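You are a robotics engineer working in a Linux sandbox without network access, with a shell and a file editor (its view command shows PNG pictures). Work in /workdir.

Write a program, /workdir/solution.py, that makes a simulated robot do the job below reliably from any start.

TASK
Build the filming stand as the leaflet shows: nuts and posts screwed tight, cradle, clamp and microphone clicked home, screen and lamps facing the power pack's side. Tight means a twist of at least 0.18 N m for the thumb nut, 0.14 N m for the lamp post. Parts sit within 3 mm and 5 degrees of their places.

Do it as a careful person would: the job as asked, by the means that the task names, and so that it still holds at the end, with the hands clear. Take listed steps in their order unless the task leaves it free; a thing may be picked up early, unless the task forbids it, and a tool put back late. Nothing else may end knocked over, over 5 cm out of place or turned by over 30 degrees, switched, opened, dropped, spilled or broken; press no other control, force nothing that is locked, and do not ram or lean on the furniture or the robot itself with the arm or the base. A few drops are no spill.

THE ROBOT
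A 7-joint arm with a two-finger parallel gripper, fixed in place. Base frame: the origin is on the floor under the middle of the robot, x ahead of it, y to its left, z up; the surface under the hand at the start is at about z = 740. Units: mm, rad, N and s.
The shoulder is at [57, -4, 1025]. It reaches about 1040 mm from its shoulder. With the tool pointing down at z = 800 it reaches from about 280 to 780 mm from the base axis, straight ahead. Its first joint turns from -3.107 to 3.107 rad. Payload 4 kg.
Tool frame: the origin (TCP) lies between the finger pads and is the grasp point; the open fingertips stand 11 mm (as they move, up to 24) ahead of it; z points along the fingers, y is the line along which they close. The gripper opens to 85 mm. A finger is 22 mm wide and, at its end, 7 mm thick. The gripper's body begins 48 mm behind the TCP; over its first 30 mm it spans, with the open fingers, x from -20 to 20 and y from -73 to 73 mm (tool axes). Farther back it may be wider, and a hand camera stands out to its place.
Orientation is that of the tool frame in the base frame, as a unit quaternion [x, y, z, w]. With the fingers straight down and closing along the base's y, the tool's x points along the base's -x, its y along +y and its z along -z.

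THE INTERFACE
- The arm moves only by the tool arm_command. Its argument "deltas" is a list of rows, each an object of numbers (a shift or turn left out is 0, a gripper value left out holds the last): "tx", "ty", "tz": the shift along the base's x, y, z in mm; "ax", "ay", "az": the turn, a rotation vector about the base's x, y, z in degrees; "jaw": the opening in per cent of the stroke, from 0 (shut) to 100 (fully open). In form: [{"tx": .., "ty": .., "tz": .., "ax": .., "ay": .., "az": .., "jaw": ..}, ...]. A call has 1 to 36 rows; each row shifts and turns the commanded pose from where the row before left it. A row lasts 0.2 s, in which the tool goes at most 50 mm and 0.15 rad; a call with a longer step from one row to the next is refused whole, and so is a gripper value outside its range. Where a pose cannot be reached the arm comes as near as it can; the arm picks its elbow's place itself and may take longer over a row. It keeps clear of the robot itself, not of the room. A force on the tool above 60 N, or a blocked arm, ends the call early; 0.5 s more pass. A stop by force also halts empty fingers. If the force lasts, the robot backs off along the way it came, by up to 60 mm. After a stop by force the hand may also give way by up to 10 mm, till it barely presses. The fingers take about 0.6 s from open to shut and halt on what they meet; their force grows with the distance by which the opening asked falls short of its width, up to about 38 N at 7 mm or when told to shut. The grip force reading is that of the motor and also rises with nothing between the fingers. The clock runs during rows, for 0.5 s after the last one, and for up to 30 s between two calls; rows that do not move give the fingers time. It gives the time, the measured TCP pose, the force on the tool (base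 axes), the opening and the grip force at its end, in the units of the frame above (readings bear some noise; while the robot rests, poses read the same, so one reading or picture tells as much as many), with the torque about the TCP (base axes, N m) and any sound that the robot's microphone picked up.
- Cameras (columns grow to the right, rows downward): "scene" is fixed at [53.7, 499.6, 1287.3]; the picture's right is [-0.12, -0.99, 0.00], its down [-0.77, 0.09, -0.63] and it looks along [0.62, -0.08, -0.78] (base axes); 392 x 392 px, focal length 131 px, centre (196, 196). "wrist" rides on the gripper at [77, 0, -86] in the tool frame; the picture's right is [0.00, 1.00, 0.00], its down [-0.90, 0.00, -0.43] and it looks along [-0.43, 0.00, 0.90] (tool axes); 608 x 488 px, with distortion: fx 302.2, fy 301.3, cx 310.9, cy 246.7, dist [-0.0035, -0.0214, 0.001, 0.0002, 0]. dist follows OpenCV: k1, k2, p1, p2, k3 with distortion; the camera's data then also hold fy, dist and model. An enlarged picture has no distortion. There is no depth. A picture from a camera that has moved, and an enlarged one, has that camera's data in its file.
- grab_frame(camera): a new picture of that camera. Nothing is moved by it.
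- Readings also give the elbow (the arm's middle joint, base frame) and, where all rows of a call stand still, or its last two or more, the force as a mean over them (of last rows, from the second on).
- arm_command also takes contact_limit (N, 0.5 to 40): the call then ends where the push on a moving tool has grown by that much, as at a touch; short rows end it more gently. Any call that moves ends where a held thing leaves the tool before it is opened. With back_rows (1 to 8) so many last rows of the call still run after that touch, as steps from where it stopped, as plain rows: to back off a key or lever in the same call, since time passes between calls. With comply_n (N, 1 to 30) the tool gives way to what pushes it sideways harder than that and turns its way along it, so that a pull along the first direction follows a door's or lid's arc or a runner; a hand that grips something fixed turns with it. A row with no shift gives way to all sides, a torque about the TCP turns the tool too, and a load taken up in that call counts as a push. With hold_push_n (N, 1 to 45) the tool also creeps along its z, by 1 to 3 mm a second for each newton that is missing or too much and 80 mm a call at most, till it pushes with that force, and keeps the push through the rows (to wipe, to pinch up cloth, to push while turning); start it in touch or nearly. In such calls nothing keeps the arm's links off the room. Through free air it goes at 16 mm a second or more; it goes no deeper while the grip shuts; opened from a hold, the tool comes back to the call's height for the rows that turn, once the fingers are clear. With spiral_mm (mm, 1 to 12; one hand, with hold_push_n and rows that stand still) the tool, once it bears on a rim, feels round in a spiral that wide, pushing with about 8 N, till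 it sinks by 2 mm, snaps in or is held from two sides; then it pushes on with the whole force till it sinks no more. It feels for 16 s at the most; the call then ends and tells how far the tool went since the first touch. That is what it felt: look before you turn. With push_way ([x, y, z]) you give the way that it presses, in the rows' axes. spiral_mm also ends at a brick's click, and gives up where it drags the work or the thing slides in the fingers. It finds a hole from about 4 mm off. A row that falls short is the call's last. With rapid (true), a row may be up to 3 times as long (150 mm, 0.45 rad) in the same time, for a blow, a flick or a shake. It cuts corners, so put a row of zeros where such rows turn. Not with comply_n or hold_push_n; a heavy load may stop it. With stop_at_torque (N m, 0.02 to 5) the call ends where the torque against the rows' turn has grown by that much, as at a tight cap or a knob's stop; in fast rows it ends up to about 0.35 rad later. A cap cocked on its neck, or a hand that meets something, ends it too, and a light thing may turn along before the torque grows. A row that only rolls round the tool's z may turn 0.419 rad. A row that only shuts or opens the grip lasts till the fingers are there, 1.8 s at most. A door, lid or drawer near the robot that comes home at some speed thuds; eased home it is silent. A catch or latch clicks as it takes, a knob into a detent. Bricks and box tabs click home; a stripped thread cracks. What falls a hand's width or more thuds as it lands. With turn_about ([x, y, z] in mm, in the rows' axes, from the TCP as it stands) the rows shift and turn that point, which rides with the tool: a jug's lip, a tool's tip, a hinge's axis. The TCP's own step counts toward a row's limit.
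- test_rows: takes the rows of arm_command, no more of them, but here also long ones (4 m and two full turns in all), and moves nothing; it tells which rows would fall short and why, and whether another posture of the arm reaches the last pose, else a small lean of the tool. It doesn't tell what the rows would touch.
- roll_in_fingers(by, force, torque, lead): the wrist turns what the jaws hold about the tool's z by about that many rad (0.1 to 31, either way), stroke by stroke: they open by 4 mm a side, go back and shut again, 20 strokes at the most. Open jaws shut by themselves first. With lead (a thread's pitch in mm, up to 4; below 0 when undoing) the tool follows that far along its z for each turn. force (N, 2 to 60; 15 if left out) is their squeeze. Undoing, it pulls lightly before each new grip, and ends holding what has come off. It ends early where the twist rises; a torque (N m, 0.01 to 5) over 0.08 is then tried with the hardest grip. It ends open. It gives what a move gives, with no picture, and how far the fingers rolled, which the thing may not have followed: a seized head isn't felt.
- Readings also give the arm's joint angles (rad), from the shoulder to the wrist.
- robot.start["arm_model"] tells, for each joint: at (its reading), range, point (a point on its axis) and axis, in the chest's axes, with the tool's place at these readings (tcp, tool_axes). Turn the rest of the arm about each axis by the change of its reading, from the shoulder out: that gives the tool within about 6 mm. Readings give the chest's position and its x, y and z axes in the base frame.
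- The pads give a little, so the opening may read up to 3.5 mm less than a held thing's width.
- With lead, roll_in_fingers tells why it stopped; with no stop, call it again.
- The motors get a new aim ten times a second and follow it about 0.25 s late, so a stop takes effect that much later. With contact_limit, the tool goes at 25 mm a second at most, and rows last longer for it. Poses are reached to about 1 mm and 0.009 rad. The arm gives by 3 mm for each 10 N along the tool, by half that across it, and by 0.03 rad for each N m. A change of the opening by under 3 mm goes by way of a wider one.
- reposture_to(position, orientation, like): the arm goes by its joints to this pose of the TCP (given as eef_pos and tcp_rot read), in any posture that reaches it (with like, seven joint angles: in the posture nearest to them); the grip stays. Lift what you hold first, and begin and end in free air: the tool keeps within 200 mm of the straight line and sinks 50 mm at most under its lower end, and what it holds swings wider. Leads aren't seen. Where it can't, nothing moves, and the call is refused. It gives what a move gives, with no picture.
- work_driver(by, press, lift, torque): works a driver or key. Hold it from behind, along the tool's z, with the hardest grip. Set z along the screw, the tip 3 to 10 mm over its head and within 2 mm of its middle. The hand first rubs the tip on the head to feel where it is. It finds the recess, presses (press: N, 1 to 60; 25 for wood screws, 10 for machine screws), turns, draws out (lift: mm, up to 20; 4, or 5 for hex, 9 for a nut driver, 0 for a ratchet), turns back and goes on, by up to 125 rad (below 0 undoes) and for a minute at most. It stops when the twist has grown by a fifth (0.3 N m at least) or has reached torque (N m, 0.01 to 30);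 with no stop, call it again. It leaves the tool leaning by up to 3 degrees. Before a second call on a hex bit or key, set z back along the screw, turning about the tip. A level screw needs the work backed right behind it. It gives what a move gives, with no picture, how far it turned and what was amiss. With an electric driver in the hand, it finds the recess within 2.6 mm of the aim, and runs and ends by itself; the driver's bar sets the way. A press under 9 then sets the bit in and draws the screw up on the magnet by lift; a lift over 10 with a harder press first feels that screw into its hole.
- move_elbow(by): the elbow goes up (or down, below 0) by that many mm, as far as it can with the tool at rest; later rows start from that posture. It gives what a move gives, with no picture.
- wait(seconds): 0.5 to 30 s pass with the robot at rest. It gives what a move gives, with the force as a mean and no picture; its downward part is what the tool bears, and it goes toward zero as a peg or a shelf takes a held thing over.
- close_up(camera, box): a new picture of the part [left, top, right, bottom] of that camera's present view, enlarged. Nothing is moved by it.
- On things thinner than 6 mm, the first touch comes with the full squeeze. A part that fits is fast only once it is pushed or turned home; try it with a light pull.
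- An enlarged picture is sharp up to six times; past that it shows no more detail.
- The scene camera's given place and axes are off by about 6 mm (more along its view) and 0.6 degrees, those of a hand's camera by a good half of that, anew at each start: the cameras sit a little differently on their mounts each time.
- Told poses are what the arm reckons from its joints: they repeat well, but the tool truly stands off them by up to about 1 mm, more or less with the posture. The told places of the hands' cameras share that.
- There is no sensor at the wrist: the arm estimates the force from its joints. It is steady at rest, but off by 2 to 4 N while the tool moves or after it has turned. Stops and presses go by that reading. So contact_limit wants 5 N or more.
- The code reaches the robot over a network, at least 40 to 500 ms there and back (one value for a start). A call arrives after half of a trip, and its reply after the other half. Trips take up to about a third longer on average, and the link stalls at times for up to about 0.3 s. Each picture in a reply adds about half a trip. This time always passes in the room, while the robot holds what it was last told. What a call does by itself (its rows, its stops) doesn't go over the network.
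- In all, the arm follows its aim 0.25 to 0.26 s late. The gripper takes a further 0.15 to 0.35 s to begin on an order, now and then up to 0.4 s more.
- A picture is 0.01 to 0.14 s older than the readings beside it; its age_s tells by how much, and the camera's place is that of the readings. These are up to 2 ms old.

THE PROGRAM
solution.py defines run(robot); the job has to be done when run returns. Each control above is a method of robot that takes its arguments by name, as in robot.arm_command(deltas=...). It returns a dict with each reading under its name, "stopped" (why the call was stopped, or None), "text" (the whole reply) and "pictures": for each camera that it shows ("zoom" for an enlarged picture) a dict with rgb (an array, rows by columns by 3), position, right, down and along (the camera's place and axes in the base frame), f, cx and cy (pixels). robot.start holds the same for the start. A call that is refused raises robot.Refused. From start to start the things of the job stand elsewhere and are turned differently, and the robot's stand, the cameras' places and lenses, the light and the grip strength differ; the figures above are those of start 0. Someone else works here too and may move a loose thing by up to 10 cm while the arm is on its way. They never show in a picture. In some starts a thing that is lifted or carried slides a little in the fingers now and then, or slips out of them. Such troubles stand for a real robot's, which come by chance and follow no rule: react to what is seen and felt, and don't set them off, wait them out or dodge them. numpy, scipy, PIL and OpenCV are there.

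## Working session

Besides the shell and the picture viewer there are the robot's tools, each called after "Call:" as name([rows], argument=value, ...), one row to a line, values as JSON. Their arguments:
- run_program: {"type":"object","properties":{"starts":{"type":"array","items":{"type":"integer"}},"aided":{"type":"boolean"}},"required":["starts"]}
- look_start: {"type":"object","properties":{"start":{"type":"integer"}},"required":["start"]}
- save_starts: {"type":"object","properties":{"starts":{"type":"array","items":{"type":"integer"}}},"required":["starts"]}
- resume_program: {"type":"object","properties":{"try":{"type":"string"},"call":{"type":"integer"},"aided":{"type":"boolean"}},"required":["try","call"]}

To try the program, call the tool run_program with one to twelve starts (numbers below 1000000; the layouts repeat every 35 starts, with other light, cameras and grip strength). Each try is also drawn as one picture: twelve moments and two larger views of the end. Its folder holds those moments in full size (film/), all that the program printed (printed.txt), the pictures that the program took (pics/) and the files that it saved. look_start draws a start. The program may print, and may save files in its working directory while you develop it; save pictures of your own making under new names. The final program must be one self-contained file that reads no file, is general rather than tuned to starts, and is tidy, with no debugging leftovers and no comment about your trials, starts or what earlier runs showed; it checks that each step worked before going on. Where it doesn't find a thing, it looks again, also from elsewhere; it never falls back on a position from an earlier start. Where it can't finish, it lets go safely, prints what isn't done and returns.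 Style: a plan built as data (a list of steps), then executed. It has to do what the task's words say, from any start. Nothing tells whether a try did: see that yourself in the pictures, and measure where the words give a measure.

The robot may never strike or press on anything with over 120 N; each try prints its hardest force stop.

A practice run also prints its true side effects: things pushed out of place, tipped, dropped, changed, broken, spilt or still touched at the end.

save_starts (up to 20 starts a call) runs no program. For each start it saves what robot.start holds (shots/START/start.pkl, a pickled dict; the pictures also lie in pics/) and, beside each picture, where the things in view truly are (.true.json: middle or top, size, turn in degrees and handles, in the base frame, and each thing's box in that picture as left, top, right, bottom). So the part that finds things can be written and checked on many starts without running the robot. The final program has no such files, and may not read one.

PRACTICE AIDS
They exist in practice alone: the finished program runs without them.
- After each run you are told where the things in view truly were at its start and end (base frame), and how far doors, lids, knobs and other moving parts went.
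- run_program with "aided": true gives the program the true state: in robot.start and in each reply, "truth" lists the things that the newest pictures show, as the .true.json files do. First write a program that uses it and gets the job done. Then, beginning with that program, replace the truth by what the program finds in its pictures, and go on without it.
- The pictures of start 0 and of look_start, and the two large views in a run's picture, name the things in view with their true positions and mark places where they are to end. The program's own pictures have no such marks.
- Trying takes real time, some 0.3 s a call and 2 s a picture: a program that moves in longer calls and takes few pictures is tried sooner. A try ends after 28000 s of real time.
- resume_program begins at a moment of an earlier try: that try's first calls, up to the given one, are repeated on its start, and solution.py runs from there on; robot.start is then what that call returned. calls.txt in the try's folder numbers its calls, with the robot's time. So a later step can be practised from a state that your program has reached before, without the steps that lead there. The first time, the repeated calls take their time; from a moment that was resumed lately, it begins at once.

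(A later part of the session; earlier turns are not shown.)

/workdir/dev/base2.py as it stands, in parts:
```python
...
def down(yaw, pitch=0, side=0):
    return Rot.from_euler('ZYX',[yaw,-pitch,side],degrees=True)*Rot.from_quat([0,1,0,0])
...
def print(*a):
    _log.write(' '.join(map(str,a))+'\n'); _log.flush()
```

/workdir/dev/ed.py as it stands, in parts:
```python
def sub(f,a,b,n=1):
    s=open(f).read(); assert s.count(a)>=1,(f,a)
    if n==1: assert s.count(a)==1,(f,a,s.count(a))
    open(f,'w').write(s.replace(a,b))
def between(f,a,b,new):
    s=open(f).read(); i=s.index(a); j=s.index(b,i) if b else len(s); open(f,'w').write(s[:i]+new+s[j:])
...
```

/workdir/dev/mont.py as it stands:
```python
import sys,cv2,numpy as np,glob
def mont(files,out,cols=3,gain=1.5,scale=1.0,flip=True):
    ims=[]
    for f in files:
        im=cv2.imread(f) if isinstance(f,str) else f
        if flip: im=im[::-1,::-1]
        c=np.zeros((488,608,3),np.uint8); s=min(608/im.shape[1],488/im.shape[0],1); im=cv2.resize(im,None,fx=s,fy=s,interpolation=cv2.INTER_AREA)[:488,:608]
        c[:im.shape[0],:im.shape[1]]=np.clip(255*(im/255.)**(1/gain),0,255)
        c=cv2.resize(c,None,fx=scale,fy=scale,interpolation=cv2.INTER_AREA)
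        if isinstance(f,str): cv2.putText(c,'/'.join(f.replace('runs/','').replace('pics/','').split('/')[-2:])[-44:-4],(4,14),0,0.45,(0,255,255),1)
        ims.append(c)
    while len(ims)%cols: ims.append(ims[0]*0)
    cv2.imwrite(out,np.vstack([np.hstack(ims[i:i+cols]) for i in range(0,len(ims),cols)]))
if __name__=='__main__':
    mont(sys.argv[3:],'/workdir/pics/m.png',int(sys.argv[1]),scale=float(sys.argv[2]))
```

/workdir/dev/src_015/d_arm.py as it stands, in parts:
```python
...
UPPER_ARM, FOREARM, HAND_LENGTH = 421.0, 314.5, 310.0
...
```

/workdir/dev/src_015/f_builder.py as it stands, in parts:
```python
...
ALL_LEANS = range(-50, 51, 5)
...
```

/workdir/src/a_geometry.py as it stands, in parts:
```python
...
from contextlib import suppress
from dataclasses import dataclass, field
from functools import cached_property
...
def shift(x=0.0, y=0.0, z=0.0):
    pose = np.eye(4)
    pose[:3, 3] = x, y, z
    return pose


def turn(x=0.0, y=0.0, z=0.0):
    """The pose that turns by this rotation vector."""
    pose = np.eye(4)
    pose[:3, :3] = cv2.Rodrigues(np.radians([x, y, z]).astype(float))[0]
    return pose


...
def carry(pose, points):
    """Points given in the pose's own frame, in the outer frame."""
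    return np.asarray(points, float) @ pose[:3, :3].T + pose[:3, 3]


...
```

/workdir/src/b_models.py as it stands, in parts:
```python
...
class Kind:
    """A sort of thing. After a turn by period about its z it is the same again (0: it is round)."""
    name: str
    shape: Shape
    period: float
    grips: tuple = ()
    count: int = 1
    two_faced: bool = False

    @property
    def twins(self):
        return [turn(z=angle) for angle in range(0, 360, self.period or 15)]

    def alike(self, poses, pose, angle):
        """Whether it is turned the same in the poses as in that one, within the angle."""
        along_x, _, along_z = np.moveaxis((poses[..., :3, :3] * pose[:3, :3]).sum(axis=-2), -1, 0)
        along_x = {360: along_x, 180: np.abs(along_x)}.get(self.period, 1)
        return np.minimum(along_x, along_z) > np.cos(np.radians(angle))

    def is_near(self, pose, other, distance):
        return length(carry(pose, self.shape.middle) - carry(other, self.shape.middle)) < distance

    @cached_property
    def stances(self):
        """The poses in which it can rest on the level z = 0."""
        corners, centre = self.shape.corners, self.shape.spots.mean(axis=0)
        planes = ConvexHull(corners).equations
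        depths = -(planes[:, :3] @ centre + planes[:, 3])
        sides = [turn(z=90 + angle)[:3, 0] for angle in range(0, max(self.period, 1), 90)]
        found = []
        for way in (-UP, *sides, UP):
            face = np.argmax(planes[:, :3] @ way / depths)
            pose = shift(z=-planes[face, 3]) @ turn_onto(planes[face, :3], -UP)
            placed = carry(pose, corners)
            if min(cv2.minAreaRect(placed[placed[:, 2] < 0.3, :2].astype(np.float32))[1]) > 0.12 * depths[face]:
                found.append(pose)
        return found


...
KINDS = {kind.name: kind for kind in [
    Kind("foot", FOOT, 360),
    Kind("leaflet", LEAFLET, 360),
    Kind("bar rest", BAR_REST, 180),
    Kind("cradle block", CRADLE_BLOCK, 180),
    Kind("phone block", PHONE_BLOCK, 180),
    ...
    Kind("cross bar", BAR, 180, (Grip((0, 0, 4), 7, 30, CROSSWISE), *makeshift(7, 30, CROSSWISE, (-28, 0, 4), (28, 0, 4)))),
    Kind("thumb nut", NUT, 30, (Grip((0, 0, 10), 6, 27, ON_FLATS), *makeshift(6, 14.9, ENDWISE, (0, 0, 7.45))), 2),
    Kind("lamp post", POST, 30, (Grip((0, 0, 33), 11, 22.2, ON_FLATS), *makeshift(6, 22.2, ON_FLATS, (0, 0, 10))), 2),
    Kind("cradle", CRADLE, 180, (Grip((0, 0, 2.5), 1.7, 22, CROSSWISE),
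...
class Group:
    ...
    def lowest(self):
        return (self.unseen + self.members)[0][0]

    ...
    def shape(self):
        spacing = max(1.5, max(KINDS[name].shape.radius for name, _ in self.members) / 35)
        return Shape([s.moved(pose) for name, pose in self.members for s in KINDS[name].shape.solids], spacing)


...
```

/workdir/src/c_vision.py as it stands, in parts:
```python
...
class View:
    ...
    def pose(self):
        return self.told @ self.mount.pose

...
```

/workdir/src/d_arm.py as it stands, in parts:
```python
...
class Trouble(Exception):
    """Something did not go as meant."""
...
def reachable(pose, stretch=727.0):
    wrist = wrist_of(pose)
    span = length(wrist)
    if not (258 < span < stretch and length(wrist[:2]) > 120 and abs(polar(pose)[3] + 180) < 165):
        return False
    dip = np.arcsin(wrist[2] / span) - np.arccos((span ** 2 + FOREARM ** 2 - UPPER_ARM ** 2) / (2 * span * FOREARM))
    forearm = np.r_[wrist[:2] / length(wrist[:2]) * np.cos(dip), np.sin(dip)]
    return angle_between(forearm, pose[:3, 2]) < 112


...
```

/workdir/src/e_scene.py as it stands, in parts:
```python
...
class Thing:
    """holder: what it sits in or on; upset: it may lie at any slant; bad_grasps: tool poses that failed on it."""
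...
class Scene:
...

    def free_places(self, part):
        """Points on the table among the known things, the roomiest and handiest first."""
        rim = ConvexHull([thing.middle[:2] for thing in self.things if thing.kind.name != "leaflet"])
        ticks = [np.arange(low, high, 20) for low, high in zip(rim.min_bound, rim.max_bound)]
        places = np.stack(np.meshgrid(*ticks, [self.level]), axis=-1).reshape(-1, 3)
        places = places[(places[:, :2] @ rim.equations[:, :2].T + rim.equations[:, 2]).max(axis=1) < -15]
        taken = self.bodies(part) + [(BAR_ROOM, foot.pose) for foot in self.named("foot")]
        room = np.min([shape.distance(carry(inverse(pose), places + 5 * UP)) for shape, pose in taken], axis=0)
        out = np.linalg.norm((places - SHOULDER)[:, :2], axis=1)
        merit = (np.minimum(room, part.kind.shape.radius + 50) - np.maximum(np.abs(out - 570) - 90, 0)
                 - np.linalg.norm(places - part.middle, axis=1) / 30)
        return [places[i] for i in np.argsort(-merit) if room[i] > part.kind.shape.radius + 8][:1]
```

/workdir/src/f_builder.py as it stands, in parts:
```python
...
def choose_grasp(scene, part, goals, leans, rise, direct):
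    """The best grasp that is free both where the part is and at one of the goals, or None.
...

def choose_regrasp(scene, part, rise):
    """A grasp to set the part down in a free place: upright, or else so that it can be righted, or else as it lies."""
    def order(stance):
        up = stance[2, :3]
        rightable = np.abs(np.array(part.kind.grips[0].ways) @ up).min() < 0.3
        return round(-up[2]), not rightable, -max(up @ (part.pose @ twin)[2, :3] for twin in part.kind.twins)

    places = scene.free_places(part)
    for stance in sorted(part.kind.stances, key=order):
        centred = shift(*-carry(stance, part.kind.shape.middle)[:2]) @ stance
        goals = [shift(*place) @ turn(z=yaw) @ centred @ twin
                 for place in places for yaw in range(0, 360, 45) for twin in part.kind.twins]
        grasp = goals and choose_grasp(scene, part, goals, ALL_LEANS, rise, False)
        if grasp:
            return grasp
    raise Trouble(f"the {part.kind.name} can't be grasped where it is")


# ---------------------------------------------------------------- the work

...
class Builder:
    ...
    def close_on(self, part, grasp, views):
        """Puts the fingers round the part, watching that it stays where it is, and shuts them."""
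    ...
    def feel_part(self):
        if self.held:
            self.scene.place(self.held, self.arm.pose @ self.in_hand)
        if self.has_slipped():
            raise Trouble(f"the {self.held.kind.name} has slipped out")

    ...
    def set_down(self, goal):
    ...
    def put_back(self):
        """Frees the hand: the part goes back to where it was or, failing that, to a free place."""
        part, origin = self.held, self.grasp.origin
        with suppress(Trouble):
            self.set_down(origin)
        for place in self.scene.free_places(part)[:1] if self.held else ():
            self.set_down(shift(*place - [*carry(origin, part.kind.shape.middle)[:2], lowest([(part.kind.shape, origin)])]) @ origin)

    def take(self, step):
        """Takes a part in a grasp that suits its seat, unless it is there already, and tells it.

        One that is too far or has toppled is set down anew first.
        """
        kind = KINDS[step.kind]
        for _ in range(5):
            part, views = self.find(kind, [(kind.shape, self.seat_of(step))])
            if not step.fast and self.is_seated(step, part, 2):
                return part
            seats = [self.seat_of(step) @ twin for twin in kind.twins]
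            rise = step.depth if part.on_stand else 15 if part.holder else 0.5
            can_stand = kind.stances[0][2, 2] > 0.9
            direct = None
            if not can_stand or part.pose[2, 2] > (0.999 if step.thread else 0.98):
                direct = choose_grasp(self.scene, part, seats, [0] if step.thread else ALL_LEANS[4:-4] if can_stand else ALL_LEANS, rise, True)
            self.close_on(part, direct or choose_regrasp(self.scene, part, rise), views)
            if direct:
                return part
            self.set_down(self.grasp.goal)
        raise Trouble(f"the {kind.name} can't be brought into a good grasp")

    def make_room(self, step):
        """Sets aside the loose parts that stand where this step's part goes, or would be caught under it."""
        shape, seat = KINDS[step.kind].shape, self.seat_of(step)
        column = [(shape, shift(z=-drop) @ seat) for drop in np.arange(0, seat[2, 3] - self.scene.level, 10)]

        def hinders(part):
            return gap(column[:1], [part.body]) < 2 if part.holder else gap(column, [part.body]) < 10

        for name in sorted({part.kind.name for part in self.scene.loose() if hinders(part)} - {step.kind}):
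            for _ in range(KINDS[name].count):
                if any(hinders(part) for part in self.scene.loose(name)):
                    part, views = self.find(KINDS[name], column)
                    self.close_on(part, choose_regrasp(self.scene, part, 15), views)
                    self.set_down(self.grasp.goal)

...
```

```bash
cd /workdir && cat dev/build.py dev/hooks.py dev/ed.py dev/t19.py dev/t26.py dev/drops.py dev/lg.sh dev/x_drop.py
```

```text
"""build.py final | dev [RUN CALL] [extra.py]"""
import glob,sys,pickle,base64,re
src=''.join(open(f).read() for f in sorted(glob.glob('/workdir/src/*.py')))
if sys.argv[1]=='final':
    out=[]
    for l in src.split('\n'):
        if l.endswith('#dev'): continue
        if l.endswith('#dedent'): l=l[4:-len('  #dedent')]
        out.append(l)
    src='\n'.join(out)
else:
    src+=open('/workdir/dev/hooks.py').read(); a=sys.argv[2:]
    extra=[x for x in a if x.endswith('.py')]; a=[x for x in a if x not in extra]
    if a:
        st=pickle.load(open(f'/workdir/runs/{a[0]}/states.pkl','rb'))[int(a[1])]
        src+=f'_STATE=_pk.loads(_b64.b64decode({base64.b64encode(pickle.dumps(st))!r}))\n'
    for e in extra: src+=open(e).read()
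compile(src,'s','exec'); open('/workdir/solution.py','w').write(src)


# ---- development hooks
import pickle as _pk, base64 as _b64, time as _tm
np.set_printoptions(suppress=True, linewidth=250, precision=2)
_LOG = open("log.txt", "w"); _N = [0, 0.0]; _T0 = _tm.time()
def log(*a):
    _LOG.write(f"[{_N[0]} {_N[1]:.0f}] " + " ".join(f"{x:.2f}" if isinstance(x, float) else str(np.array(x)) if isinstance(x, tuple) and all(isinstance(y, float) for y in x) else str(x) for x in a) + "\n"); _LOG.flush()
def brief(p): return np.r_[p[:3, 3], heading(p[:3, 0]), angle_between(p[:3, 2], [0, 0, 1])].round(1)
def state(arm):
    r = arm.reply
    extra = [l for l in r["text"].split("\n") if l.split(":")[0] not in ("time", "eef_pos", "tcp_rot", "force", "wrist_torque", "gripper_width", "finger_force", "joint angles", "elbow", "chest position", "chest axes")]
    return f"F{r['force']} T{r['wrist_torque']} w{r['gripper_width']} g{r['finger_force']} " + " | ".join(extra)
def snap(view, body, screens=()):
    im = np.clip(255 * (view.rgb[..., ::-1] / 255.) ** (1 / 1.5), 0, 255).astype(np.uint8).copy()
    t = Trace(view, *body, 1, [*view.fingers, *screens])
    if t.share:
        for p, h in zip(t.pixels, t.hits()): cv2.circle(im, tuple(np.round(p * 16).astype(int)), 16, (0, 255, 0) if h > .5 else (0, 0, 255), -1, cv2.LINE_AA, 4)
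    view.n = getattr(view, "n", -1) + 1
    name = f"v{_N[0]}{'abcdefghijklmnopqrstuvwxyz'[view.n % 26]}"
    _SNAPS[name] = (cv2.imencode(".jpg", im[::-1, ::-1])[1].tobytes(), body[1], view.mount.pose, view.fingers[0][1], [k for k, v in KINDS.items() if v.shape is body[0]], [([k for k, v in KINDS.items() if v.shape is s], p) for s, p in screens])
    _pk.dump((name, _SNAPS.pop(name)), _SF); _SF.flush()
    return name
_TF = open("truth.pkl", "wb"); _SNAPS = {}; _LT = []; _SF = open("snaps.pkl", "wb"); _ST = {}
class Spy:
    def __init__(s, r): s.r = r; s.start = r.start; s.Refused = r.Refused
    def __getattr__(s, n):
        def f(**k):
            _N[0] += 1
            rep = getattr(s.r, n)(**k); _N[1] = rep.get("time", _N[1])
            if rep.get("truth"): _pk.dump((_N[0], rep["truth"]), _TF); _TF.flush(); _LT[:] = rep["truth"]
            for l in rep["text"].split("\n"):
                if l.startswith("heard") and "snap" not in l or l.startswith("stopped") and not any(w in l for w in ("as much as was asked", "torque", "sank")): log("NOTE", n, l)
            return rep
        return f
def save(b):
    T = b.scene.things
    _ST[_N[0]] = dict(mount=b.arm.mount.pose, offset=b.arm.offset, level=b.scene.level, front=b.scene.front, lens={k: v for k, v in b.arm.lens.items() if k != "rgb"},
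        things=[(t.kind.name, t.pose, T.index(t.holder) if t.holder in T else None, t.fitted) for t in T], built={k: T.index(v) for k, v in b.built.items()},
        reply={k: v for k, v in b.arm.reply.items() if k not in ("pictures", "truth")}, n=_N[0])
    _pk.dump(_ST, open("states.pkl", "wb")); log("SAVED", _N[0], "real", round(_tm.time() - _T0), "cpu", round(_tm.process_time()))
_STATE = None
def restore(b):
    if not _STATE: return False
    d = _STATE; b.arm.mount.pose = d["mount"]; b.arm.offset = d["offset"]; b.scene.level = d["level"]; b.scene.front = d.get("front", 0); b.arm.pose = b.arm.measured()
    T = b.scene.things = [Thing(KINDS[n], p, None, f) for n, p, h, f in d["things"]]
    for t, x in zip(T, d["things"]): t.holder = None if x[2] is None else T[x[2]]
    b.built = {k: T[i] for k, i in d["built"].items()}; _N[0] = d["n"]
    return True
_Spy0 = Spy.__init__
def _spy_init(s, r):
    _Spy0(s, r)
    if _STATE: s.start = {**_STATE["reply"], "pictures": {"wrist": {**_STATE["lens"], "rgb": np.zeros((488, 608, 3), np.uint8)}}}
Spy.__init__ = _spy_init
def sub(f,a,b,n=1):
    s=open(f).read(); assert s.count(a)>=1,(f,a)
    if n==1: assert s.count(a)==1,(f,a,s.count(a))
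    open(f,'w').write(s.replace(a,b))
def between(f,a,b,new):
    s=open(f).read(); i=s.index(a); j=s.index(b,i) if b else len(s); open(f,'w').write(s[:i]+new+s[j:])
A,B,C,D,E,F,G=[f'/workdir/src/{n}.py' for n in ('a_geometry','b_models','c_vision','d_arm','e_scene','f_builder','g_plan')]
exec(open('/workdir/dev/lib.py').read()); exec(open('src/g_plan.py').read())
KN={v[0]:k for k,v in NAMES.items()}; BY={KN[k.shape]:k for k in KINDS.values() if k.shape in KN}
def scene_of(s):
    b=Builder.__new__(Builder); b.scene=sc=Scene(); b.built={}; seen=[]
    for t in truth(s):
        if t['name'] in BY and not any(o.kind is BY[t['name']] and length(o.pose[:3,3]-tpose(t)[:3,3])<5 for o in sc.things): sc.things.append(Thing(BY[t['name']],tpose(t)))
    bar=sc.named('cross bar')[0]
    if not sc.named('foot'):
        yaw=-45 if abs(wrapped(heading(bar.pose[:3,0])+45,180))<22 else -90
        sc.things.append(Thing(KINDS['foot'],shift(*bar.pose[:2,3],740)@turn(z=yaw)@shift(y=-145)))
    for t in list(sc.things):
        h={'cross bar':'bar rest','phone':'phone block','cradle':'cradle block','microphone':'microphone block'}.get(t.kind.name)
        if h: t.holder=Thing(KINDS[h],shift(z=740-t.pose[2,3])@t.pose); sc.things.append(t.holder)
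    F=sc.named('filter')
    if len(F)==2:
        h=Thing(KINDS['filter block'],shift(*(F[0].pose+F[1].pose)[:2,3]/2,740)@turn(z=heading(F[0].pose[:3,0]))); sc.things.append(h); F[0].holder=F[1].holder=h
    b.built['foot']=sc.named('foot')[0]; b.built['foot'].fitted=True
    return b
class Dry(Builder):
    def find(s,kind,near):
        L=s.scene.loose(kind.name)
        if not L: raise KeyError
        return min(L,key=lambda p:gap(near,[p.body],100)),[]
    def close_on(s,p,g,v):
        s.held,s.grasp=p,g; k=p.kind; note=''
        a=angle_between((p.pose@g.hold)[:3,2],-UP); c=abs(90-angle_between((p.pose@g.hold)[:3,1],UP)); e=angle_between((g.goal@g.hold)[:3,2],-UP)
        if not g.direct: note+=f'regrasp(up{g.goal[2,2]:.0f}) '
        if a>1 or e>1 or g.grip is not k.grips[0]: note+=f'lean{a:.0f}'+(f'/{e:.0f}' if abs(a-e)>2 else '')+(f' cant{c:.0f}' if c>1 else '')+(f' g{k.grips.index(g.grip)}' if g.grip is not k.grips[0] else '')
        if len(g.way_out)>1: note+=f' aside{g.way_out[-1]}'
        if note: s.out.append(f'{k.name}:{note}')
        p.holder=None
    def set_down(s,goal): s.held.pose=goal; s.held=None
def dry(s):
    b=scene_of(s); b.__class__=Dry; b.out=[]; b.held=None; return b
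def do(b,st):
    t0=time.time()
    try: b.make_room(st); p=b.take(st)
    except KeyError: p=Thing(KINDS[st.kind],np.eye(4)); b.scene.things.append(p)
    except Trouble as e: b.out.append(f'FAIL {e}'); p=b.scene.loose(st.kind)[0]
    if time.time()-t0>5: b.out.append(f'({time.time()-t0:.0f}s)')
    p.pose=b.seat_of(st); p.fitted=True; p.holder=b.built[st.base]; b.built[st.name]=p
if __name__=='__main__':
  for s in map(int,sys.argv[1:]):
    b=dry(s); t00=time.time()
    for st in PLAN: do(b,st)
    print(s,f'{time.time()-t00:.0f}s',' | '.join(b.out),flush=True)
"""grasp planning for the drops"""
exec(open('/workdir/dev/t19.py').read().split("if __name__")[0]); exec(open('/workdir/dev/drops.py').read().split('\n',1)[1])
R=pickle.load(open('/workdir/dev/found.pkl','rb'))
def setup(i):
    d=DROPS[i]; first=[x for x in DROPS if x['run']==d['run']][0]
    o=R.get(('close',i)) 
    if not o or i in (21,49,65,66): o=R['wide',i]
    pose=o[0][-1]
    if d['kind']=='spacer' and pose[2,2]<-.5: pose=pose@shift(z=34.8)@turn(x=180)
    b=Dry.__new__(Dry); b.scene=sc=dscene(first); b.built={'foot':sc.named('foot')[0]}; b.out=[]; b.held=None
    for st in PLAN:
        if st.kind==d['kind']: break
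        p=(sc.loose(st.kind) or [None])[0]
        if p is None: p=Thing(KINDS[st.kind],np.eye(4)); sc.things.append(p)
        p.pose=b.seat_of(st); p.fitted=True; p.holder=b.built[st.base]; b.built[st.name]=p
    for p in sc.loose(st.kind): sc.forget(p)
    p=Thing(KINDS[st.kind],pose,upset=True); p.pose=levelled(p)
    dep,n=min(((gap([p.body],[t.body],0),t) for t in sc.things),key=lambda x:x[0])
    if dep<-2 and pose[2,2]>.97 and not n.kind.grips: p.holder=n; dep=0
    sc.things.append(p); return b,st,p,dep
def one(i):
    if i in (1,7,12): return ''
    b,st,p,dep=setup(i); t=brief(p.pose)[4]; z=lowest([p.body])-b.scene.level; r=length((p.middle-SHOULDER)[:2])
    if dep<-3: return ''
    do(b,st); return f"#{i} t{t:.0f} z{z:.0f} r{r:.0f} "+' | '.join(b.out) if b.out else ''
if __name__=='__main__':
    from multiprocessing import Pool
    with Pool(2) as P:
        for l in P.imap(one,list(map(int,sys.argv[1:])) or range(100)):
            if l: print(l,flush=True)
exec(open('/workdir/dev/lib.py').read())
DROPS=[]
for r in sorted(glob.glob('/workdir/runs/015_*')):
    for d in pickle.load(open(r+'/drops.pkl','rb')):
        d['run']=os.path.basename(r); d['i']=len(DROPS); DROPS.append(d)
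def dviews(d,which):
    m=Mount(); m.pose=d['mount']; return [pic(d['run'],n,m) for n in d[which]]
def dscene(d):
    sc=Scene(); sc.level=d['level']; sc.front=d['front']; sc.things=[Thing(KINDS[n],p) for n,p,h in d['things']]
    for t,x in zip(sc.things,d['things']): t.holder=None if x[2] is None else sc.things[x[2]]
    sc.named('foot')[0].fitted=True
    return sc
#!/bin/bash
# lg.sh RUN PATTERN [width]
grep -E "$2" /workdir/runs/$1/log.txt | sed -E "s/(\| )?joints allow a turn about the tool's z of: \[[^]]*\]//; s/ +/ /g; s/; the commanded pose now lies on the row's line, as far along as the tool got//; s/the force on the tool changed by as much as was asked/force/; s/mean force: \[[^]]*\]//; s/\(the readings are from after the stop\)//g; s/the commanded pose is now the measured one//g" | cut -c1-${3:-260}

def run(robot):
    robot = Spy(robot); b = Builder(robot); arm, sc = b.arm, b.scene
    arm.unfold(); b.find_foot(); b.survey(); foot = b.built["foot"]
    rng = np.random.default_rng(int(abs(foot.pose[0, 3]) * 10)); out = []
    TN = {'remote':'shutter remote','spacer':'spacer tube','cradle':'phone cradle','lamp':'video lamp','phone':'filming phone','filter':'warm filter','clamp':'top clamp','windscreen':'foam windscreen'}
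    seen = []
    parts = sc.loose(); order = ['filter','phone','cradle','microphone','lamp','clamp','lamp post','windscreen','spacer','remote','thumb nut','power pack','cross bar']
    parts.sort(key=lambda p: order.index(p.kind.name))
    for part in parts:
        if part not in sc.things: continue
        log("STEP", part.kind.name)
        try:
            b.seek = lambda *a: None
            views = b.study(part)
            if not views: continue
            g = choose_grasp(sc, part, [shift(*foot.pose[:2, 3], 900) @ t for t in (turn(z=a) for a in range(0, 360, 45))], ALL_LEANS, 15 if part.holder else .5)
            if not g: continue
            b.close_on(part, g, views)
            up, on = b.route(b.over(g.goal, -30)); path = up + on; k = int(rng.integers(0, max(len(up) + 1, min(int(len(path) * .7), 30))))
            arm.follow(path[:k + 4], min(85, g.grip.width + 8), k); arm.pause(); b.held = None; sc.forget(part)
            place = np.array([*arm.pose[:2, 3], sc.level]); rec = dict(kind=part.kind.name, place=place, origin=g.origin, k=k, wide=[], close=[], mount=arm.mount.pose, level=sc.level, front=sc.front,
                things=[(t.kind.name, t.pose, sc.things.index(t.holder) if t.holder in sc.things else None) for t in sc.things])
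            T = []
            for roll in (-60, -180, -300)[::1 if polar(arm.pose)[3] > -180 else -1]:
                b.look_at(place, 290, roll); rec["wide"].append(_N[0]); T += [t for t in _LT if t['name'] == TN.get(part.kind.name, part.kind.name)]
            T = [t for t in T if all(length(t['centre'] - o.middle) > 12 for o in sc.named(part.kind.name)) and all(length(np.array(t['centre']) - s) > 8 for s in seen)]
            if T:
                t = min(T, key=lambda t: length(t['centre'] - place)); rec["truth"] = t; c = np.array(t['centre']); seen.append(c)
                if c[2] > 735:
                    for roll in (-60, -180, -300)[::1 if polar(arm.pose)[3] > -180 else -1]:
                        b.look_at(c + rng.normal(0, 4, 3), 95, roll); rec["close"].append(_N[0])
            out.append(rec); _pk.dump(out, open("drops.pkl", "wb")); log("DROP", rec["kind"], k, len(up), rec.get("truth"))
        except Trouble as e:
            log("TROUBLE", e); arm.pause()
            if b.held: arm.stay(opening=85); sc.forget(b.held); b.held = None
            b.draw_back()
```

```bash
cd /workdir && cat dev/lib.py dev/sn.py dev/pp.py dev/t25.py dev/dv2.py; ls runs | tail -30; df -h /workdir | tail -1
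```

```text
import glob,pickle,json,os,sys,time
for _f in sorted(glob.glob('/workdir/src/[a-f]_*.py')): exec(compile(open(_f).read(),_f,'exec'))
np.set_printoptions(suppress=True,linewidth=200,precision=2)
sys.path.insert(0,'/workdir/dev')
from mont import mont
def load(path,mount):
    d=pickle.load(open(path+'.pkl','rb'))
    if 'cam' in d:
        c=dict(d['cam']); c['rgb']=cv2.imread(path+'.png')[...,::-1].copy(); v=View(c,mount,d['last']['gripper_width']); v.truth=d['truth']
    else:
        v=View(list(d['pictures'].values())[0],mount,85.2); v.truth=d.get('truth')
    return v
def draw(v,items,scale=2,fing=True):
    im=cv2.resize(v.rgb[...,::-1],None,fx=scale,fy=scale,interpolation=cv2.INTER_CUBIC)
    im=np.clip(255*(im/255.)**(1/1.6),0,255).astype(np.uint8)
    for sh,pose in items:
        t=Trace(v,sh,pose,1,v.fingers if fing else ())
        if not t.share: continue
        for p,h in zip(t.pixels,t.hits()):
            cv2.circle(im,tuple(np.round(((p+.5)*scale-.5)*16).astype(int)),16,(0,255,0) if h>.5 else (0,0,255),-1,cv2.LINE_AA,4)
    return im[::-1,::-1].copy()
def tile(ims,cols,out='/workdir/pics/m.png'):
    h=max(i.shape[0] for i in ims); w=max(i.shape[1] for i in ims)
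    ims=[cv2.copyMakeBorder(i,0,h-i.shape[0],0,w-i.shape[1],0) for i in ims]
    while len(ims)%cols: ims.append(ims[0]*0)
    cv2.imwrite(out,np.vstack([np.hstack(ims[i:i+cols]) for i in range(0,len(ims),cols)]))
def rect(v,frame,xs,ys,ppm,grid=10):
    X,Y=np.meshgrid(np.arange(xs[0],xs[1],1/ppm),np.arange(ys[1],ys[0],-1/ppm))
    px,_=v.project(carry(frame,np.stack([X,Y,0*X],-1)))
    im=cv2.remap(v.rgb[...,::-1],px.astype(np.float32),None,cv2.INTER_CUBIC)
    im=np.clip(255*(im/255.)**(1/1.7),0,255).astype(np.uint8)
    gx=np.arange(np.ceil(xs[0]/grid)*grid,xs[1],grid); gy=np.arange(np.ceil(ys[0]/grid)*grid,ys[1],grid)
    for x in gx:
        cv2.putText(im,f'{x:g}',(int((x-xs[0])*ppm)-8,10),0,0.35,(0,255,255))
        for y in gy: cv2.drawMarker(im,(int(round((x-xs[0])*ppm)),int(round((ys[1]-y)*ppm))),(255,255,0),cv2.MARKER_CROSS,4)
    for y in gy: cv2.putText(im,f'{y:g}',(0,int((ys[1]-y)*ppm)+4),0,0.35,(0,255,255))
    return im
def calib(items,mount,reach=5,fix=None):
    """items: [shape,pose,views,spread]"""
    n=len(items); strayed=np.zeros(6*n+6); spread=np.r_[np.hstack([i[3] for i in items]),4,4,4,.6,.6,.6]
    for blur in blurs(reach)+[.3]:
        terms=[]
        for k,(sh,pose,views,_) in enumerate(items):
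            for v in views:
                t=Trace(v,sh,pose,3*blur,v.fingers)
                if not t.share: continue
                L=np.zeros((len(t.points),6*n+6)); L[:,6*k:6*k+6]=leverage(t,pose); L[:,-6:]=-leverage(t,v.pose); terms.append((t,L))
        ch=solve(terms,spread,strayed,blur); strayed+=ch
        for k in range(n): items[k][1]=items[k][1]@nudge(ch[6*k:6*k+6])
        mount.pose=mount.pose@nudge(ch[-6:])
def vec(p): return np.r_[p[:3,3],rotation_vector(p)]
NAMES={'stand foot':(FOOT,0,0),'shutter remote':(REMOTE,0,0),'power pack':(PACK,0,0),'spacer tube':(SPACER,0,0),'cross bar':(BAR,0,0),'thumb nut':(NUT,0,0),'lamp post':(POST,0,0),'phone cradle':(CRADLE,0,7),'video lamp':(LAMP,2.8,0),'filming phone':(PHONE,0,0),'warm filter':(FILTER,0,0),'top clamp':(CLAMP,0,8),'microphone':(MICROPHONE,0,9),'foam windscreen':(WINDSCREEN,0,0)}
def truth(s):
    T={}
    L=[t for f in glob.glob(f'/workdir/shots/{s%35}/pics/*.true.json') for t in json.load(open(f))['things']]
    L+=[t for f in glob.glob(f'/workdir/runs/007_start{s%35}/*.pkl') for t in pickle.load(open(f,'rb'))['truth'] or []]
    for t in L: T[(t['name'],tuple(t.get('centre',t.get('top'))))]=t
    return list(T.values())
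def tpose(t):
    sh,dy,dz=NAMES[t['name']]
    return shift(*t['centre'][:2],t['foot_top_z'][0]+dz)@turn(z=t['yaw'])@shift(y=dy)
def log(*a): pass
def brief(p): return np.r_[p[:3, 3], heading(p[:3, 0]), angle_between(p[:3, 2], [0, 0, 1])].round(1)
def picfile(run,n):
    calls=[int(l.split()[0]) for l in open(f'/workdir/runs/{run}/calls.txt') if 'close_up' in l]
    F=sorted(glob.glob(f'/workdir/runs/{run}/pics/*_zoom.png'),key=lambda f:int(os.path.basename(f).split('_')[0]))
    return F[calls[-len(F):].index(n)]
def pic(run,n,mount,w=85.2):
    f=picfile(run,n); c=json.load(open(f[:-4]+'.json')); c['rgb']=cv2.imread(f)[...,::-1].copy()
    return View(c,mount,w)
def topview(sc,c,r=160,S=480,extra=(),mark=None):
    im=np.full((S,S,3),255,np.uint8); L=[]
    for sh,p,col in [(*t.body,(0,0,255) if t is mark else (0,0,0)) for t in sc.things]+[(*b,(0,160,0)) for b in extra]:
        for s in sh.solids: P=carry(p,s.corners); L.append((P[:,2].max(),P,col))
    for z,P,col in sorted(L,key=lambda x:x[0]):
        q=cv2.convexHull((np.c_[c[1]-P[:,1],c[0]-P[:,0]]*S/2/r+S/2).astype(np.int32)); o=im.copy(); g=int(max(60,240-(z-740)*1.3))
        cv2.fillConvexPoly(o,q,(g,g,g)); im=cv2.addWeighted(o,.4,im,.6,0); cv2.polylines(im,[q],True,col,1,cv2.LINE_AA)
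    return im
"""sn.py RUN COLS SCALE names..."""
import sys,pickle,cv2,numpy as np,glob
def snaps(run):
    f=open(f'/workdir/runs/{run}/snaps.pkl','rb'); S={}
    while True:
        try: k,v=pickle.load(f); S[k]=v
        except Exception: return S
if __name__=='__main__':
    run=sys.argv[1]; S=snaps(run); cols=int(sys.argv[2]); sc=float(sys.argv[3]); ims=[]
    for n in sys.argv[4:]:
        if 'start' in n: run=n; S=snaps(run); continue
        im=cv2.imdecode(np.frombuffer(S[n][0],np.uint8),1) if n in S else cv2.imread(glob.glob(f'/workdir/runs/{run}/pics/{int(n):03d}_*.png')[0])[::-1,::-1]
        im=cv2.resize(im,(int(608*sc),int(488*sc)),interpolation=cv2.INTER_AREA); cv2.putText(im,run[4:]+' '+n,(4,14),0,.45,(0,255,255)); ims.append(im)
    while len(ims)%cols: ims.append(ims[0]*0)
    cv2.imwrite('/workdir/pics/m.png',np.vstack([np.hstack(ims[i:i+cols]) for i in range(0,len(ims),cols)]))
"""pp.py COLS SCALE run n n run n ... : the program's pictures by call number"""
exec(open('/workdir/dev/lib.py').read())
cols=int(sys.argv[1]); sc=float(sys.argv[2]); ims=[]
for a in sys.argv[3:]:
    if 'start' in a: run=a; continue
    im=cv2.imread(picfile(run,int(a)))[::-1,::-1]; im=np.clip(255*(im/255.)**(1/1.4),0,255).astype(np.uint8)
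    im=cv2.resize(im,(int(608*sc),int(488*sc)),interpolation=cv2.INTER_AREA); cv2.putText(im,run[4:]+' '+a,(4,14),0,.45,(0,255,255)); ims.append(im)
tile(ims,cols)
"""search test on drops: t25.py wide|close idx..."""
exec(open('/workdir/dev/drops.py').read())
TN = {'remote':'shutter remote','spacer':'spacer tube','cradle':'phone cradle','lamp':'video lamp','phone':'filming phone','filter':'warm filter','clamp':'top clamp','windscreen':'foam windscreen'}
def truths(d,which):
    f=open(f"/workdir/runs/{d['run']}/truth.pkl",'rb'); T=[]
    while True:
        try: n,t=pickle.load(f)
        except EOFError: break
        if n in d[which]: T+=[x for x in t if x['name']==TN.get(d['kind'],d['kind'])]
    return T
def search(sc,kind,views,middle,radius,g):
    t0=time.time(); F=sc.search(kind,views,middle,radius,g)
    return [(e,likeness(kind.shape,p,views,sc.screens((kind.shape,p),views)),0,0,p) for e,p in [(e,t.pose) for e,t in F[:12]]],round(time.time()-t0)
def one(a):
    which,i=a; d=DROPS[i]
    if not d[which]: return f'#{i} no views',None
    sc=dscene(d); kind=KINDS[d['kind']]; views=dviews(d,which); T=truths(d,which)
    mid=d['place']+20*UP if which=='wide' else np.array(d['truth']['centre'])+[4,-3,2]
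    out,tm=search(sc,kind,views,mid,220 if which=='wide' else 25,[d['origin']] if which=='wide' or length(d['origin'][:3,3]-mid)<40 else [])
    def err(p):
        c=carry(p,kind.shape.middle); t=min(T,key=lambda t:length(t['centre']-c),default=None)
        return (999,0) if t is None else (round(length(t['centre']-c),1),round(angle_between(p[:3,2],UP)-t['tilt']))
    if not out: return f"#{i} {d['kind']} NOTHING {tm} {len(T)}",None
    e=err(out[0][4]); ok=e[0]<4 and (abs(e[1])<6 or d['kind']=='spacer'); p0=out[0][4]
    riv=[o for o in out if not(length(o[4][:3,3]-p0[:3,3])<5 and kind.alike(o[4],p0,15))][:1]
    return f"#{i} {d['kind'][:6]} {'ok' if ok else 'NEAR' if e[0]<15 else 'BAD'} "+' | '.join(f'{o[0]:.2f} {o[1]:.2f} {err(o[4])}' for o in out[:1]+riv)+f' {tm}',out
if __name__=='__main__':
    from multiprocessing import Pool
    which=sys.argv[1]; I=[int(a) for a in sys.argv[2:] if a.isdigit()]+[d['i'] for d in DROPS if d['kind'] in sys.argv[2:] or len(sys.argv)==2]
    R=pickle.load(open('/tmp/found.pkl','rb')) if os.path.exists('/tmp/found.pkl') else {}
    with Pool(2) as P:
        for i,(line,out) in zip(I,P.imap(one,[(which,i) for i in I])): print(line,flush=True); R[which,i]=out
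    pickle.dump(R,open('/tmp/found.pkl','wb'))
"""dv2.py COLS SIZE wide|close which idx[:rank]... : found pose over the drop's pictures"""
exec(open('/workdir/dev/drops.py').read())
cols=int(sys.argv[1]); S=int(sys.argv[2]); ims=[]; R=pickle.load(open('/tmp/found.pkl','rb'))
for a in sys.argv[5:]:
    i,k=(list(map(int,a.split(':')))+[0])[:2]; d=DROPS[i]; sh=KINDS[d['kind']].shape; pose=R[sys.argv[3],i][k][-1]
    for j in map(int,sys.argv[4]):
        v=dviews(d,sys.argv[3])[j]; p,dep=v.project(carry(pose,[sh.middle])); r=min(1.2*sh.radius+5,170)*v.focal/dep[0]
        M=np.array([[2*r/S,0,p[0,0]-r],[0,2*r/S,p[0,1]-r]]); im=cv2.warpAffine(v.rgb[...,::-1],M,(S,S),flags=cv2.WARP_INVERSE_MAP|cv2.INTER_CUBIC)
        im=np.clip(255*(im/255.)**(1/1.4),0,255).astype(np.uint8).copy(); t=Trace(v,sh,pose,1,v.fingers)
        if t.share:
            for q,h in zip(t.pixels,t.hits()): cv2.circle(im,tuple(np.round((q-p[0]+r)*S/2/r*16).astype(int)),16,(0,255,0) if h>.5 else (0,0,255),-1,cv2.LINE_AA,4)
        im=im[::-1,::-1].copy(); cv2.putText(im,f"#{a} {d['kind']}",(4,14),0,.45,(0,0,255)); ims.append(im)
tile(ims,cols)
007_start5
007_start6
007_start7
007_start8
007_start9
008_start7
009_start0
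010_start19
010_start33
010_start7
011_start7
012_start7
013_start1
013_start19
013_start3
013_start32
014_start36
014_start40
014_start44
014_start48
014_start60
014_start64
014_start66
014_start69
015_start12
015_start17
015_start2
015_start21
015_start26
015_start7
/dev/vda        252G  3.1G   79G   4% /
```

```bash
cd /workdir && cp -r src dev/src_016 && export OMP_NUM_THREADS=1 OPENBLAS_NUM_THREADS=1 && python3 - <<'EOF'
exec(open('dev/ed.py').read())
sub(B,'''            if min(cv2.minAreaRect(placed[placed[:, 2] < 0.3, :2].astype(np.float32))[1]) > 0.12 * depths[face]:
''','''            sole = cv2.minAreaRect(placed[placed[:, 2] < 0.3, :2].astype(np.float32))[1]
            if min(sole) > 0.12 * depths[face] and max(sole) > 0.4 * depths[face]:
''')
sub(B,'''    @cached_property
    def stances(self):''','''    @property
    def can_stand(self):
        return self.stances[0][2, 2] > 0.9

    @cached_property
    def stances(self):''')
sub(D,'''    dip = np.arcsin(wrist[2] / span) - np.arccos((span ** 2 + FOREARM ** 2 - UPPER_ARM ** 2) / (2 * span * FOREARM))
''','''    bend = (span ** 2 + FOREARM ** 2 - UPPER_ARM ** 2) / (2 * span * FOREARM)
    dip = np.arcsin(wrist[2] / span) - np.arccos(min(bend, 1))
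''')
between(F,'def choose_regrasp(','# ---------------------------------------------------------------- the work','''def fitting_grasp(scene, part, seats, rise):
    """The best grasp that takes the part straight to one of its seats, or None."""
    if not part.kind.can_stand:
        return choose_grasp(scene, part, seats, ALL_LEANS, rise, True)
    if part.pose[2, 2] > (0.999 if part.kind.threaded else 0.98):
        return choose_grasp(scene, part, seats, [0] if part.kind.threaded else ALL_LEANS[4:-4], rise, True)
    return None


def choose_regrasp(scene, part, seats, rise):
    """A grasp to set the part down in a free place, in a pose from which the fewest grasps lead on to its seats."""
    kind, place = part.kind, scene.free_place(part)
    rests = [shift(*place) @ turn(z=yaw) @ shift(*-carry(stance, kind.shape.middle)[:2]) @ stance
             for stance in kind.stances for yaw in range(0, 360, 45)]
    without = copy(scene)
    without.things = [thing for thing in scene.things if thing is not part]

    def is_ready(rest):
        return rest[2, 2] > 0.9 if kind.can_stand else not seats or fitting_grasp(without, Thing(kind, rest), seats, 0.5)

    goals = []
    for _ in range(3):
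        good = [choose_grasp(without, Thing(kind, rest), goals, ALL_LEANS[::3], 0.5, False) if goals else is_ready(rest)
                for rest in rests]
        goals = [rest @ twin for rest, fits in zip(rests, good) if fits for twin in kind.twins]
        rests = [rest for rest, fits in zip(rests, good) if not fits]
        grasp = goals and choose_grasp(scene, part, goals, ALL_LEANS, rise, False)
        if grasp:
            return grasp
    raise Trouble(f"the {kind.name} can't be grasped where it is")


''')
sub(A,'from dataclasses','from copy import copy\nfrom dataclasses')
sub(B,'''    two_faced: bool = False
''','''    two_faced: bool = False
    threaded: bool = False
''')
sub(B,'''(0, 0, 7.45))), 2),''','''(0, 0, 7.45))), 2, threaded=True),''')
sub(B,'''ON_FLATS, (0, 0, 10))), 2),''','''ON_FLATS, (0, 0, 10))), 2, threaded=True),''')
between(F,'            can_stand = kind.stances[0]','            if direct:','''            direct = fitting_grasp(self.scene, part, seats, rise)
            self.close_on(part, direct or choose_regrasp(self.scene, part, seats, rise), views)
''')
sub(F,'choose_regrasp(self.scene, part, 15)','choose_regrasp(self.scene, part, [], 15)')
sub(F,'''        for place in self.scene.free_places(part)[:1] if self.held else ():
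            self.set_down(shift(*place - [*carry(origin, part.kind.shape.middle)[:2], lowest([(part.kind.shape, origin)])]) @ origin)
''','''        if self.held:
            sole = [*carry(origin, part.kind.shape.middle)[:2], lowest([(part.kind.shape, origin)])]
            self.set_down(shift(*self.scene.free_place(part) - sole) @ origin)
''')
sub(E,'''    def free_places(self, part):
        """Points on the table among the known things, the roomiest and handiest first."""''','''    def free_place(self, part):
        """The roomiest and handiest point of the table, among the known things, to set the part down."""''')
sub(E,'''        return [places[i] for i in np.argsort(-merit) if room[i] > part.kind.shape.radius + 8][:1]''','''        roomy = room > part.kind.shape.radius + 8
        if not roomy.any():
            raise Trouble(f"there is no room to set the {part.kind.name} down")
        return places[roomy][merit[roomy].argmax()]''')
EOF
python3 - <<'EOF'
exec(open('/workdir/dev/lib.py').read())
for k in KINDS.values():
    if k.grips: print(k.name,k.can_stand,[s[2,:3].round(1).tolist() for s in k.stances])
EOF
time python3 dev/t26.py
```

```text
remote True [[0.0, 0.0, 1.0], [-0.1, -1.0, -0.0], [0.0, 0.0, -1.0]]
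power pack True [[0.0, 0.0, 1.0], [0.0, -1.0, 0.0], [1.0, 0.0, 0.0], [0.0, 0.0, -1.0]]
spacer True [[0.0, 0.0, 1.0], [-0.1, -1.0, -0.0], [0.0, 0.0, -1.0]]
cross bar True [[0.0, 0.0, 1.0], [0.0, -1.0, 0.0], [0.0, 0.0, -1.0]]
thumb nut True [[0.0, 0.0, 1.0], [-0.3, -1.0, 0.0], [0.0, 0.0, -1.0]]
lamp post True [[0.0, 0.0, 1.0], [-0.3, -1.0, 0.0]]
cradle True [[0.0, 0.0, 1.0], [0.0, -1.0, -0.1], [1.0, 0.0, -0.1], [0.0, 0.0, -1.0]]
lamp True [[0.0, 0.0, 1.0], [0.0, -1.0, 0.0], [1.0, 0.0, 0.0], [0.0, 1.0, 0.0], [-1.0, 0.0, 0.0], [0.0, 0.0, -1.0]]
phone True [[0.0, 0.0, 1.0], [-0.0, -1.0, 0.0], [1.0, 0.0, 0.0], [0.0, 1.0, -0.0], [-1.0, 0.0, 0.0], [0.0, 0.0, -1.0]]
filter False [[0.0, -1.0, 0.0]]
clamp True [[0.0, 0.0, 1.0], [0.0, -1.0, 0.0], [1.0, 0.0, 0.0], [0.0, 0.0, -1.0]]
microphone False [[-0.1, -1.0, -0.0], [0.0, 0.0, -1.0]]
windscreen True [[0.0, 0.0, 1.0], [-0.1, -1.0, -0.0], [0.0, 0.0, -1.0]]
#0 t96 z1 r622 filter:regrasp(up0) lean16/2 cant6 g4 | filter:lean40/50 g1 | (10s)
#2 t53 z1 r649 FAIL there is no room to set the phone down
#3 t91 z0 r558 microphone:regrasp(up-0) lean35 cant4 aside[-28.28  28.28  18.5 ] | microphone:lean36/55 cant7 | (29s)
#4 t90 z1 r448 lamp:regrasp(up1) lean40/50
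#11 t0 z0 r551 FAIL the thumb nut can't be grasped where it is | (34s)
#14 t11 z2 r597 cross bar:lean10/5 cant10
#15 t90 z0 r664 filter:lean40/50 g1
#19 t90 z1 r506 microphone:lean46/50 cant25 aside[-28.28  28.28  18.5 ] | (13s)
#21 t90 z2 r484 lamp:regrasp(up1) lean39/56 cant23
#22 t89 z-0 r599 FAIL the clamp can't be grasped where it is | (52s)
#25 t119 z5 r509 windscreen:regrasp(up-1) lean65/4 aside[-28.28 -28.28  18.5 ] | windscreen:regrasp(up-0) lean40/50 | windscreen:regrasp(up1) lean49/55 cant37 | (71s)
#27 t0 z-1 r742 spacer:lean5
#28 t179 z-1 r426 remote:regrasp(up-0) lean40/51 | remote:regrasp(up1) lean41/50 cant8 | (16s)
#33 t90 z1 r705 filter:lean40/50 g1
#34 t90 z0 r681 filter:regrasp(up0) lean0 g3 | filter:lean45 g1 aside[ 10.61 -10.61  18.5 ] | (19s)
#35 t73 z-1 r684 FAIL there is no room to set the phone down
#36 t90 z14 r533 microphone:regrasp(up-0) lean30/0 g1 | microphone:lean41/50 cant8 | (53s)
#37 t70 z1 r447 lamp:regrasp(up1) lean30/40 | lamp:lean0 g1
#39 t0 z0 r565 clamp:lean5
#47 t90 z-2 r394 thumb nut:regrasp(up1) lean41/50 cant12
#51 t90 z0 r451 filter:lean45 g1 aside[-75.    0.   18.5]
#52 t73 z1 r692 FAIL there is no room to set the phone down
#53 t90 z1 r586 microphone:lean51 cant34
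#54 t90 z3 r470 FAIL there is no room to set the lamp down
#60 t92 z-1 r633 spacer:regrasp(up1) lean41/57 cant23
#61 t90 z-0 r389 spacer:regrasp(up1) lean40/50 cant2
#62 t89 z-1 r493 remote:regrasp(up1) lean26/64 cant6
#63 t179 z0 r599 thumb nut:regrasp(up0) lean40/49 | thumb nut:regrasp(up1) lean35/55 | (9s)
#67 t70 z1 r539 filter:lean30/40 g1
#68 t77 z13 r517 filter:lean70/7 g1 aside[ -0.  -75.   18.5]
#69 t0 z-1 r530 phone:lean10
#71 t90 z0 r402 microphone:lean40/50 cant1
#72 t0 z2 r824 lamp:lean25 cant4 g1
#73 t0 z1 r365 clamp:lean15 g1
#75 t90 z0 r288 lamp post:regrasp(up1) lean65/25 cant5
#76 t134 z-0 r404 windscreen:regrasp(up-0) lean24/62 cant19 | windscreen:regrasp(up1) lean36/55 cant8 | (25s)
#79 t90 z-1 r416 thumb nut:regrasp(up1) lean35/65 cant25
#83 t90 z1 r534 filter:regrasp(up0) lean0 g2 | filter:lean55/35 g1 aside[-10.61  10.61  18.5 ] | (11s)
#84 t90 z0 r656 filter:regrasp(up0) lean0 g4 | filter:lean40/50 cant3 g1 | (12s)
#85 t8 z5 r700 phone:lean12/10 cant8
#86 t68 z0 r497 cradle:regrasp(up1) lean30/38 g2 aside[-53.03 -53.03  18.5 ] | (10s)
#93 t91 z-1 r443 spacer:regrasp(up-0) lean7 cant7 | spacer:regrasp(up1) lean45 cant8 | (28s)
#96 t90 z-1 r450 thumb nut:regrasp(up1) lean58/46 cant38
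#97 t0 z14 r491 thumb nut:regrasp(up1) lean25 aside[-15.    0.   18.5] | (6s)
#98 t0 z0 r505 power pack:lean10
real	4m11.960s
user	8m9.097s
sys	0m0.218s
```

```bash
cd /workdir && python3 - <<'EOF'
import cv2,numpy as np,glob
ims=[]
for s in (0,1,2,3,12,17):
    f=glob.glob(f'shots/{s}/pics/*scene.png')[0]; im=cv2.imread(f); cv2.putText(im,str(s),(4,14),0,.5,(0,255,255)); ims.append(im)
cv2.imwrite('pics/m.png',np.vstack([np.hstack(ims[:3]),np.hstack(ims[3:])]))
EOF
```

```text
(no output)
```

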